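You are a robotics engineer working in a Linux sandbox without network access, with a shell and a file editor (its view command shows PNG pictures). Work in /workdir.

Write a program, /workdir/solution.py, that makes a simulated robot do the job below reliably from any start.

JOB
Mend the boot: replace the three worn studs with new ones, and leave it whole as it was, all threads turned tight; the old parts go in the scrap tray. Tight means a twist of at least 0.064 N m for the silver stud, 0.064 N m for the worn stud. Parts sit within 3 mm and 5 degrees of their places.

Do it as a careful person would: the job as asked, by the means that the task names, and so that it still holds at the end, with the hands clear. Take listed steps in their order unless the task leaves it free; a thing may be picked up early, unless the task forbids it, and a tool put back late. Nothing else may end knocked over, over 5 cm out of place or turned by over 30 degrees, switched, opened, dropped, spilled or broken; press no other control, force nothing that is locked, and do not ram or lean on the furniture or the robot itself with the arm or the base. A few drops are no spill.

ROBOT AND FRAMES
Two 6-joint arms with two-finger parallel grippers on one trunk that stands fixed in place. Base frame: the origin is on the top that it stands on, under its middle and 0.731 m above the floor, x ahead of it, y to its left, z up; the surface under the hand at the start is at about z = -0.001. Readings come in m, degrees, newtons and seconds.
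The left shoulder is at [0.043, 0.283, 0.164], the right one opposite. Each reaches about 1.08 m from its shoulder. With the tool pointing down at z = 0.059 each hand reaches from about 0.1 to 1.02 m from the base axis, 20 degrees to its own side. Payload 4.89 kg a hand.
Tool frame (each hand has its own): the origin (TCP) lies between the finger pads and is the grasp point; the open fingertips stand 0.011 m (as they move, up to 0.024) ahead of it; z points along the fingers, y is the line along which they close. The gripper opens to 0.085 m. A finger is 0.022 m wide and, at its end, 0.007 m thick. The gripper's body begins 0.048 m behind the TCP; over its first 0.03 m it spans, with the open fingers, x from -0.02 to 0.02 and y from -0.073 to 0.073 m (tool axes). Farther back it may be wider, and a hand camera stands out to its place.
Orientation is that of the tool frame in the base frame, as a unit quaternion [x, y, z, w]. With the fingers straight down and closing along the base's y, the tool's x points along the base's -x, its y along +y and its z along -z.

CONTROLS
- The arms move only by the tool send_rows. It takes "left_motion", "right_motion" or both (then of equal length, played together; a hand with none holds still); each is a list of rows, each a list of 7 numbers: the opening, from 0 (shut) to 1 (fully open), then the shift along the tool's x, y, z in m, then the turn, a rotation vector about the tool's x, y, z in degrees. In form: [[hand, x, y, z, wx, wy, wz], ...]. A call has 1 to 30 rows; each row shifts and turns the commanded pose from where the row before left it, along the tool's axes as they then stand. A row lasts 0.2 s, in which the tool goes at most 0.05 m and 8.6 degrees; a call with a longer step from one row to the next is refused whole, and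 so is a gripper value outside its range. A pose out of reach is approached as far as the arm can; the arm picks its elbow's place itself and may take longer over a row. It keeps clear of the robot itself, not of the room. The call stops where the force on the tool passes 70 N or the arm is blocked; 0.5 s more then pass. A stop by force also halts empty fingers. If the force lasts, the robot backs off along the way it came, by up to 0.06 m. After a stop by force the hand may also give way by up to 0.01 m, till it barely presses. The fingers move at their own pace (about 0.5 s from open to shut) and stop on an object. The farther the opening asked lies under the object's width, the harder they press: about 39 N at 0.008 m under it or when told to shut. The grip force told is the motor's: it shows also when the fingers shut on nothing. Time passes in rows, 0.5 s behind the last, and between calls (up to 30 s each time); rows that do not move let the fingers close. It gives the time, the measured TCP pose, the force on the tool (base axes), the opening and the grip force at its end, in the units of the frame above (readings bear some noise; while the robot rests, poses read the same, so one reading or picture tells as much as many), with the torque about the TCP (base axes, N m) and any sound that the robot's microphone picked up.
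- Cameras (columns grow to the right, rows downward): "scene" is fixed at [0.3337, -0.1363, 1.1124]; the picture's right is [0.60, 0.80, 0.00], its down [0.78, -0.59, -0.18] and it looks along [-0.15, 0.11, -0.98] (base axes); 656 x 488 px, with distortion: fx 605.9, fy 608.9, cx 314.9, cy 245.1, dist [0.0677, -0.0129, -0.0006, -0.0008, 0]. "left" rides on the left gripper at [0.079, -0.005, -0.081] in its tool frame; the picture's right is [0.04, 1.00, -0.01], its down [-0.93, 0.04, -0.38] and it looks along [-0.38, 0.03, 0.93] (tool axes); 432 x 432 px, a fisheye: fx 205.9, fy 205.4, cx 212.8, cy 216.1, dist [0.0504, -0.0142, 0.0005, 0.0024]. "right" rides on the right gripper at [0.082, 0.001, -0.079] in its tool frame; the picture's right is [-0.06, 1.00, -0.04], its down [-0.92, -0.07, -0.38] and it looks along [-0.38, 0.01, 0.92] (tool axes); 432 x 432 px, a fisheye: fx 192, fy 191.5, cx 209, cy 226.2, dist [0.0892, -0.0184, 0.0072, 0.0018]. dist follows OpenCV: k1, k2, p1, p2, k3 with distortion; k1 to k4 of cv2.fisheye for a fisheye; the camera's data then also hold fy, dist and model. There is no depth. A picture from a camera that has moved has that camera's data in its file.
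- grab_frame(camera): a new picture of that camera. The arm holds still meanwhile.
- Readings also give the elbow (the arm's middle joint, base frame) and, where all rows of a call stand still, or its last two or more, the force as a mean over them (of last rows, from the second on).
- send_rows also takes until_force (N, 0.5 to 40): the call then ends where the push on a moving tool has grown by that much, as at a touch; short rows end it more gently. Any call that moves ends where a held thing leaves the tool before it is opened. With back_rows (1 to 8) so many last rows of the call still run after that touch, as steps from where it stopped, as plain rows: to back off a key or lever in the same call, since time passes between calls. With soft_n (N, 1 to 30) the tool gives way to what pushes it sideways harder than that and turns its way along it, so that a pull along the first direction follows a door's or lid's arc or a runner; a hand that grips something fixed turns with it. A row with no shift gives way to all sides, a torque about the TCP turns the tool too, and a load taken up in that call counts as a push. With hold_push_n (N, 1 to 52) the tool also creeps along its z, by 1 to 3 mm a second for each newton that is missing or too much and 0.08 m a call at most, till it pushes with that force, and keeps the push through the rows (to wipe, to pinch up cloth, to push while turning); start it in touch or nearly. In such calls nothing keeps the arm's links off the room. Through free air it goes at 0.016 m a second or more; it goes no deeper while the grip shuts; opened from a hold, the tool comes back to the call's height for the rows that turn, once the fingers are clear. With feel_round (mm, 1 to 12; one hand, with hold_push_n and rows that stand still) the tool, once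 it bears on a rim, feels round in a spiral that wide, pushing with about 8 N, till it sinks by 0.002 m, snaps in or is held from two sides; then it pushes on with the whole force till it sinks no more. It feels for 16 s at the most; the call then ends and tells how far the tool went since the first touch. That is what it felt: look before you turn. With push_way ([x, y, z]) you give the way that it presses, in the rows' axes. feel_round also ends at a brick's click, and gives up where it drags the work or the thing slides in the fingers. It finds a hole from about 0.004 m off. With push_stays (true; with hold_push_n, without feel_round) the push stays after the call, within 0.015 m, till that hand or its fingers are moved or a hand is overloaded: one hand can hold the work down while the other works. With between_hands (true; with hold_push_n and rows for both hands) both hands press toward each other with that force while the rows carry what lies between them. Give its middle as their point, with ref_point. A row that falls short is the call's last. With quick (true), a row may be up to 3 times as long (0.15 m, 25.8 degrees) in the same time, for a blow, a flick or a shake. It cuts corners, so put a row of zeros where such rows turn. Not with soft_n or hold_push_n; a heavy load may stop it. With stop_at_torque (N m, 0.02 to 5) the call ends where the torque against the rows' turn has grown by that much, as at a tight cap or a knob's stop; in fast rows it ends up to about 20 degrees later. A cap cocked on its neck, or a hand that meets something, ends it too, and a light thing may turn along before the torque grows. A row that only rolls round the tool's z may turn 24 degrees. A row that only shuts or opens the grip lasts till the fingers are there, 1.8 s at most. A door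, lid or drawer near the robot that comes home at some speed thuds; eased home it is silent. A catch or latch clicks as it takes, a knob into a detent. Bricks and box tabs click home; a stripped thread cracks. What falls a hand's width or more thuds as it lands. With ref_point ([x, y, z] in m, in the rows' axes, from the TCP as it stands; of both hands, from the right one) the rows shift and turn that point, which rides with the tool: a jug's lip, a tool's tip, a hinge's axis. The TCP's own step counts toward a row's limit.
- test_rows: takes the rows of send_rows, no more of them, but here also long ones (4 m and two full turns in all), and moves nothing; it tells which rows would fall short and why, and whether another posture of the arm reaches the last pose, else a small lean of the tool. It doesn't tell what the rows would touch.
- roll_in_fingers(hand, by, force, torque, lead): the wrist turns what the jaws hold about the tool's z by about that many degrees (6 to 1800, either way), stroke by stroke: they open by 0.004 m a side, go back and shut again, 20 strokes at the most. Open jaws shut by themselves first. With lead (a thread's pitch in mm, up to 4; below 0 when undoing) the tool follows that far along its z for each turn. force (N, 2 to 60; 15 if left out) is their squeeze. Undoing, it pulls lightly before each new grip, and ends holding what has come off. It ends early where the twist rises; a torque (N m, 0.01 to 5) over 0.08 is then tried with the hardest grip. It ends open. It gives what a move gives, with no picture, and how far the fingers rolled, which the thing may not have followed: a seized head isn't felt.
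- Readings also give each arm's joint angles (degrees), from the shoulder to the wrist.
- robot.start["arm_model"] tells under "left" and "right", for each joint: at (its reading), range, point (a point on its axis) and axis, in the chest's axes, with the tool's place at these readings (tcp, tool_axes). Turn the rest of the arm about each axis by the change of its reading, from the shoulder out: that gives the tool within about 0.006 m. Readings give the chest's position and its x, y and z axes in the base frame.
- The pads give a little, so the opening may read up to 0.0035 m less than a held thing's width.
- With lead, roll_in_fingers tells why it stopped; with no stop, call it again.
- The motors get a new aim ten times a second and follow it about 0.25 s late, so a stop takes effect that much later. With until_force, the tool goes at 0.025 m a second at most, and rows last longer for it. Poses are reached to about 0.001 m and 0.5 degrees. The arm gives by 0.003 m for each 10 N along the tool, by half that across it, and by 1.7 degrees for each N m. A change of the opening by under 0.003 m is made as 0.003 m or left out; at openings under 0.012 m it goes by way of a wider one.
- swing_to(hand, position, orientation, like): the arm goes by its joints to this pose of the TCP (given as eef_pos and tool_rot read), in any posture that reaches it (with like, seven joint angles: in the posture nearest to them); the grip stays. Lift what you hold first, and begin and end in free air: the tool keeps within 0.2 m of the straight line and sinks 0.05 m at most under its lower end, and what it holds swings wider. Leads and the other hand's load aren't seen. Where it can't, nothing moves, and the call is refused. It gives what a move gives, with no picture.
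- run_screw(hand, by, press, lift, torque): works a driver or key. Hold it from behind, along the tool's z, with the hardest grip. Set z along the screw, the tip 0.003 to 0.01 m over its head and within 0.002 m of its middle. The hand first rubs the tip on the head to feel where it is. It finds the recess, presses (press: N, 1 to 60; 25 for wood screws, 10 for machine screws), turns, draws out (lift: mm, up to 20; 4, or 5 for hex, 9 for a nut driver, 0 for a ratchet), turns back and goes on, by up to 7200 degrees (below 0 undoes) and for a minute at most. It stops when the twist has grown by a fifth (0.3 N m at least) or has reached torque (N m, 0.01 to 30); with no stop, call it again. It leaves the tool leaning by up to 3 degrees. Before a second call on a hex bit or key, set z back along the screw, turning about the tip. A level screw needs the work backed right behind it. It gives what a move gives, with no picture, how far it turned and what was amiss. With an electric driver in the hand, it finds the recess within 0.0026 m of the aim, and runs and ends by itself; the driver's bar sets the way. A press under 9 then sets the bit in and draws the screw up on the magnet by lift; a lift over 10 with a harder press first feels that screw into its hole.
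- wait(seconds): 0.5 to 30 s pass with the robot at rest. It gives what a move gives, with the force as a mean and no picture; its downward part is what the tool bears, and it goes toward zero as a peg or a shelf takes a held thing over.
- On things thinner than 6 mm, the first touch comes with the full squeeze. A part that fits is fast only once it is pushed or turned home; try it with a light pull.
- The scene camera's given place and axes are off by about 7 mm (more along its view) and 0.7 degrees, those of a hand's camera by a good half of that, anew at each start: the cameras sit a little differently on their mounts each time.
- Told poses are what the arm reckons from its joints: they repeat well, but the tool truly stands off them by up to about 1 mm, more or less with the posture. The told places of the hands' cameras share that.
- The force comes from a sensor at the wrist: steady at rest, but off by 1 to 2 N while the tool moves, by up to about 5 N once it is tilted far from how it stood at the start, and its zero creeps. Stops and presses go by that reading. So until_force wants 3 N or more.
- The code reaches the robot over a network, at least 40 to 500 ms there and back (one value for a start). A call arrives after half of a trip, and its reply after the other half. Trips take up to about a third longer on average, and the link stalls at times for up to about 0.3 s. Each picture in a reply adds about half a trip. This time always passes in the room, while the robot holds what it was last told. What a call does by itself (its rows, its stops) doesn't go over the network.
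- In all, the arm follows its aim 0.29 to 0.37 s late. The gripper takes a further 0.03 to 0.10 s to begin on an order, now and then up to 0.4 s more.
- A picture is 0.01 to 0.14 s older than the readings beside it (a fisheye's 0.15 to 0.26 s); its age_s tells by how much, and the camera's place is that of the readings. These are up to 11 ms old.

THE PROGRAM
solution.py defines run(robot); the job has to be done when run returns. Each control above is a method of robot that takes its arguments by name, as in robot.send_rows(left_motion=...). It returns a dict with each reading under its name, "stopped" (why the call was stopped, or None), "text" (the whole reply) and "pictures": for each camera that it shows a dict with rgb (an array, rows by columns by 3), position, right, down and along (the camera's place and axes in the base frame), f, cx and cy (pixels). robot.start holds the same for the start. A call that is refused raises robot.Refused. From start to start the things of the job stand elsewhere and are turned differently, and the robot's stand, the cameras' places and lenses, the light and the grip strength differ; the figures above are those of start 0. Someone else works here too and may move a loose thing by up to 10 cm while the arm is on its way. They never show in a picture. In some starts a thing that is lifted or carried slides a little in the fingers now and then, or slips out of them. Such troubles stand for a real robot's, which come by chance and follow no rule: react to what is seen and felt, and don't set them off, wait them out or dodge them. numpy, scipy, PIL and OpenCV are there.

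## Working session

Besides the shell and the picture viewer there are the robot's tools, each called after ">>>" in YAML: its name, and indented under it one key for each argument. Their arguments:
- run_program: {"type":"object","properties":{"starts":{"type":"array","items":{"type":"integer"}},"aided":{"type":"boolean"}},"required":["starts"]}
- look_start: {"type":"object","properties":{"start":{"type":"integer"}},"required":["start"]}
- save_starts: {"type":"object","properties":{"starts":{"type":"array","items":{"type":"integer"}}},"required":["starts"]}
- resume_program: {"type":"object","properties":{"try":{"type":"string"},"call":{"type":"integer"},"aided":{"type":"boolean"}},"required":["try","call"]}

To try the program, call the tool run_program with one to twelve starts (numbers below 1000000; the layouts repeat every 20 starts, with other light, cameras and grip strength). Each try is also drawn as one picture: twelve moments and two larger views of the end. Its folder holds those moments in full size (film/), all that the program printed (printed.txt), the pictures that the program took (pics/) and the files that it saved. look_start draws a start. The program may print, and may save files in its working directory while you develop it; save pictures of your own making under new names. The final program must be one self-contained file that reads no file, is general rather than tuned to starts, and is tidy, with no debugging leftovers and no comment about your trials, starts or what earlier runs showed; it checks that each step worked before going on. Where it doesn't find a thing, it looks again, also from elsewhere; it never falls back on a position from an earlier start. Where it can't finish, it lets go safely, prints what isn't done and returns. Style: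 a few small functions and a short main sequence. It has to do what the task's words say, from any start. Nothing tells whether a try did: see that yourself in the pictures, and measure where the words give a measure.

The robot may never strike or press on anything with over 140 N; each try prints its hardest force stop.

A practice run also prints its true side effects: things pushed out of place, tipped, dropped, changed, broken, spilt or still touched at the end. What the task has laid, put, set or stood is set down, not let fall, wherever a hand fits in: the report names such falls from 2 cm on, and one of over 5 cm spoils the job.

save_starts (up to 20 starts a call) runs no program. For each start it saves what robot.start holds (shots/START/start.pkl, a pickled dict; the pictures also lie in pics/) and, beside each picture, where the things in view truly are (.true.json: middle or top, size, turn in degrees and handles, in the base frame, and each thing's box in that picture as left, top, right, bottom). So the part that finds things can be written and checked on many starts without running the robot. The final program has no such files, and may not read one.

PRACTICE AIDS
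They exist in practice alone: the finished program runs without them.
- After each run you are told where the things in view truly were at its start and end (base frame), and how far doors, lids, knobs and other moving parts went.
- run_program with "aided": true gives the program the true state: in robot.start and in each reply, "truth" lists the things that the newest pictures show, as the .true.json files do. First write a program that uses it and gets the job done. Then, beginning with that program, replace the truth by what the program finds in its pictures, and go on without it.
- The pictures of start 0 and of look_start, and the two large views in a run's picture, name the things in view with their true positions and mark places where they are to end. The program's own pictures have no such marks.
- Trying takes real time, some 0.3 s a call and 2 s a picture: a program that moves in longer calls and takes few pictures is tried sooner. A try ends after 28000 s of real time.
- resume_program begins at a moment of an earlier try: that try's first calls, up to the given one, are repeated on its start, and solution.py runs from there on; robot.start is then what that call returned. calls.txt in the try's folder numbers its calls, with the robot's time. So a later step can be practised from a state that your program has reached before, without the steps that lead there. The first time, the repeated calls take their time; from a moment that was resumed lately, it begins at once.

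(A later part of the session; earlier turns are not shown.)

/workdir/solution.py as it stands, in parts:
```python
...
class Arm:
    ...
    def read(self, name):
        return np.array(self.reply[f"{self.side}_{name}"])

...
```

View /workdir/tmp/endm.png

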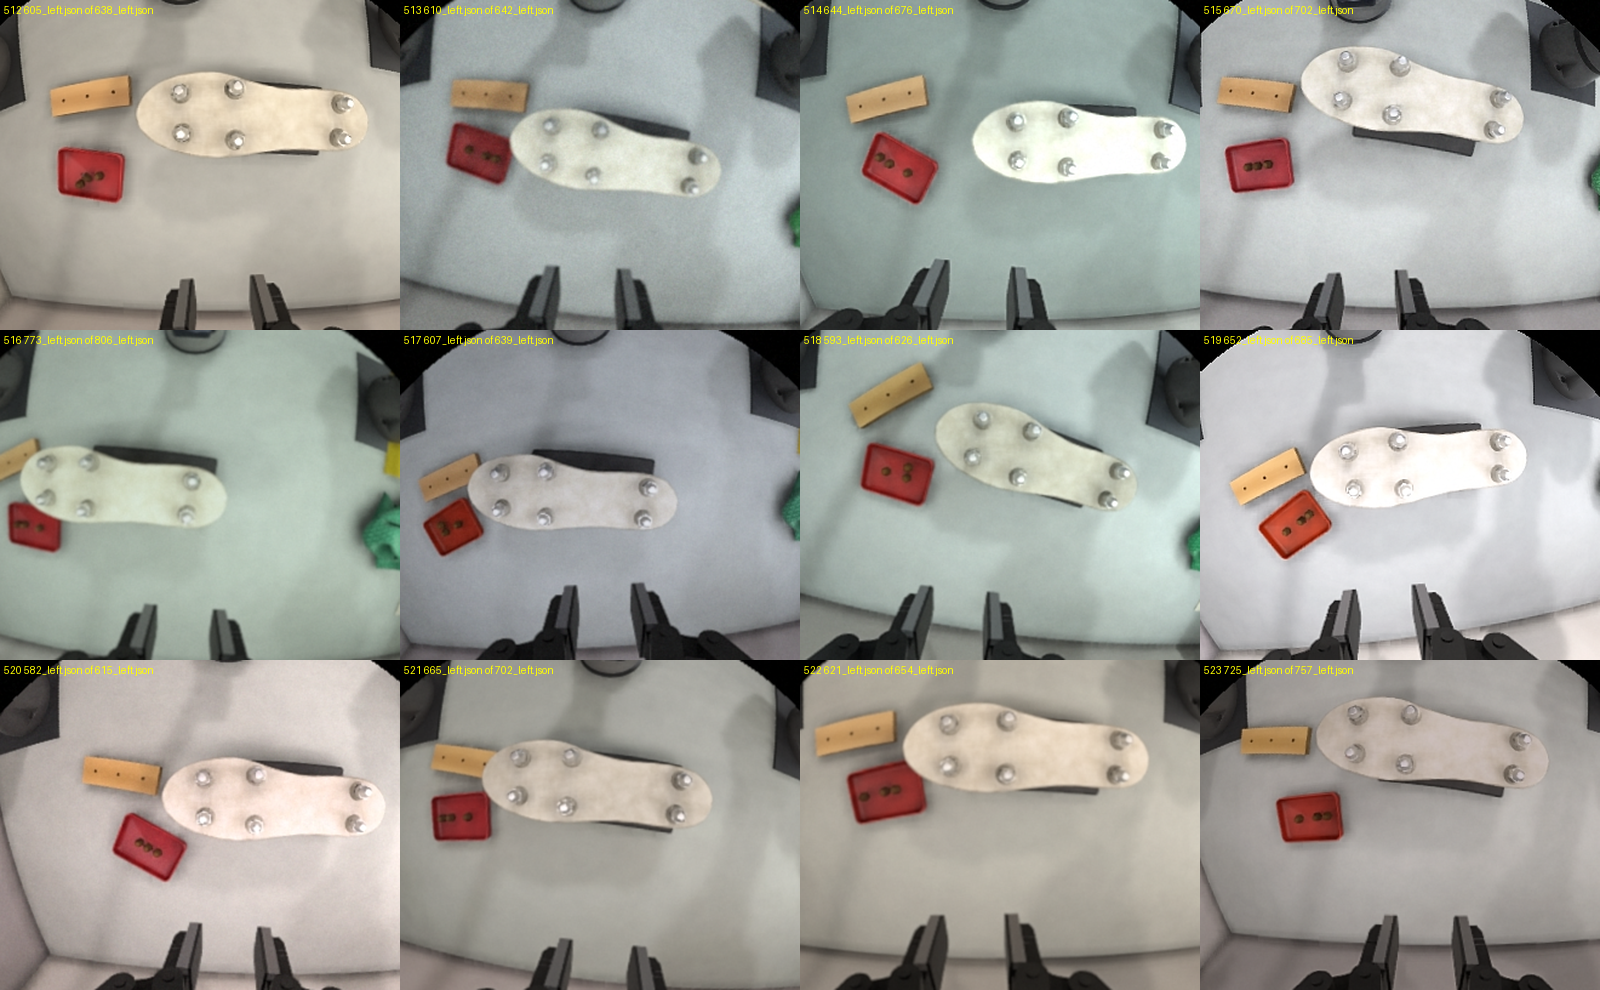

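View /workdir/runs/054_start512/film.png

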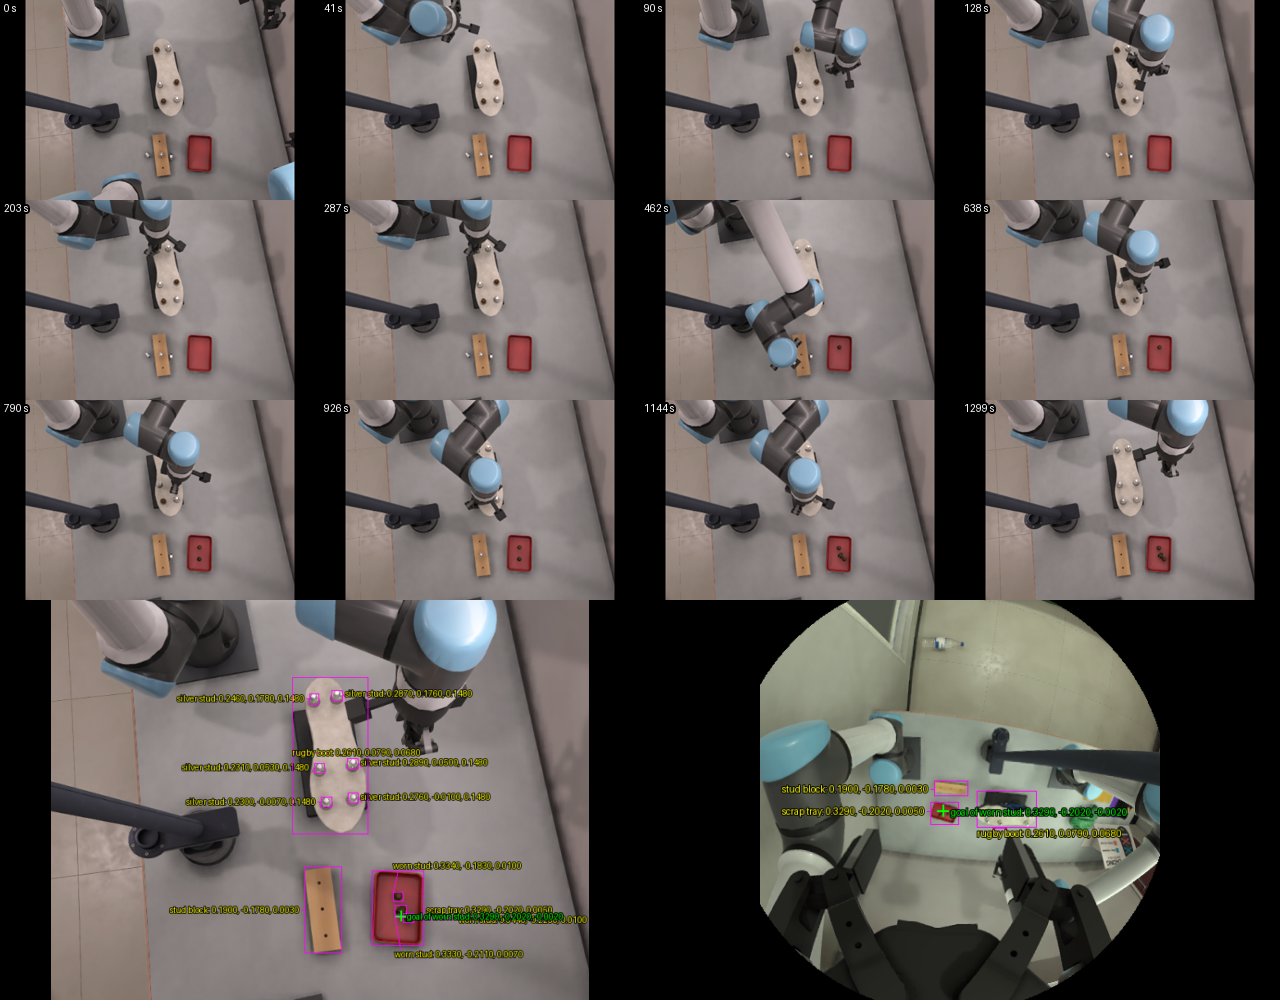

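```bash
cd /workdir && grep -c Setback runs/05[34]_start*/printed.txt | grep -v ':0'; cat runs/05[34]_start*/printed.txt | sort | uniq -c; grep -v "send_rows$\|wait$\|grab_frame$\|test_rows$" runs/054_start516/calls.txt | cut -c1-160 | head -60; python3 - <<'EOF'
import ast,re
s=open('solution.py').read(); t=ast.parse(s)
names=[n.name for n in ast.walk(t) if isinstance(n,(ast.FunctionDef,ast.ClassDef))]+[x.id for n in t.body if isinstance(n,ast.Assign) for x in ast.walk(n.targets[0]) if isinstance(x,ast.Name)]
print('unused:',[n for n in names if len(re.findall(r'\b'+n+r'\b',s))<2])
print(re.findall(r'truth|open\(|pickle|DEBUG|imwrite',s))
EOF
```

```text
runs/053_start505/printed.txt:1
runs/053_start507/printed.txt:1
runs/053_start510/printed.txt:2
runs/053_start511/printed.txt:1
runs/054_start515/printed.txt:1
runs/054_start516/printed.txt:2
runs/054_start523/printed.txt:1
      1 Setback: a stud is no longer where it lay
      1 Setback: stopped in row 17 (left hand): the held thing left the tool; the commanded pose is now the measured one
      1 Setback: the fingers did not come down beside the stud
      5 Setback: the stud was missed
      1 Setback: the thread did not take
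     24 The boot is mended: all six studs are tight and the worn ones are in the tray.
unused: ['run']
[]
```

View /workdir/runs/054_start516/film.png

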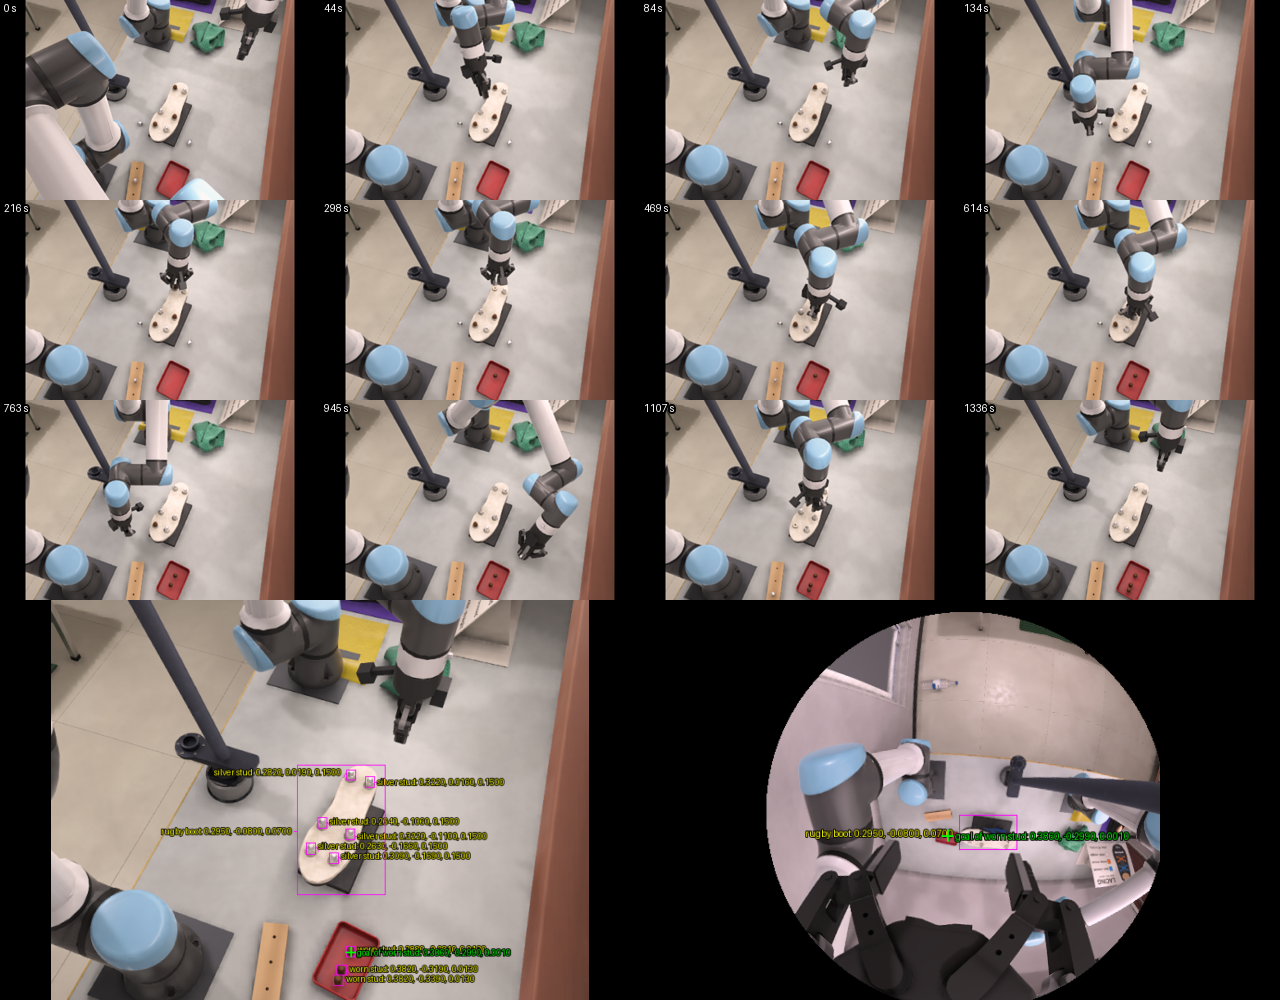

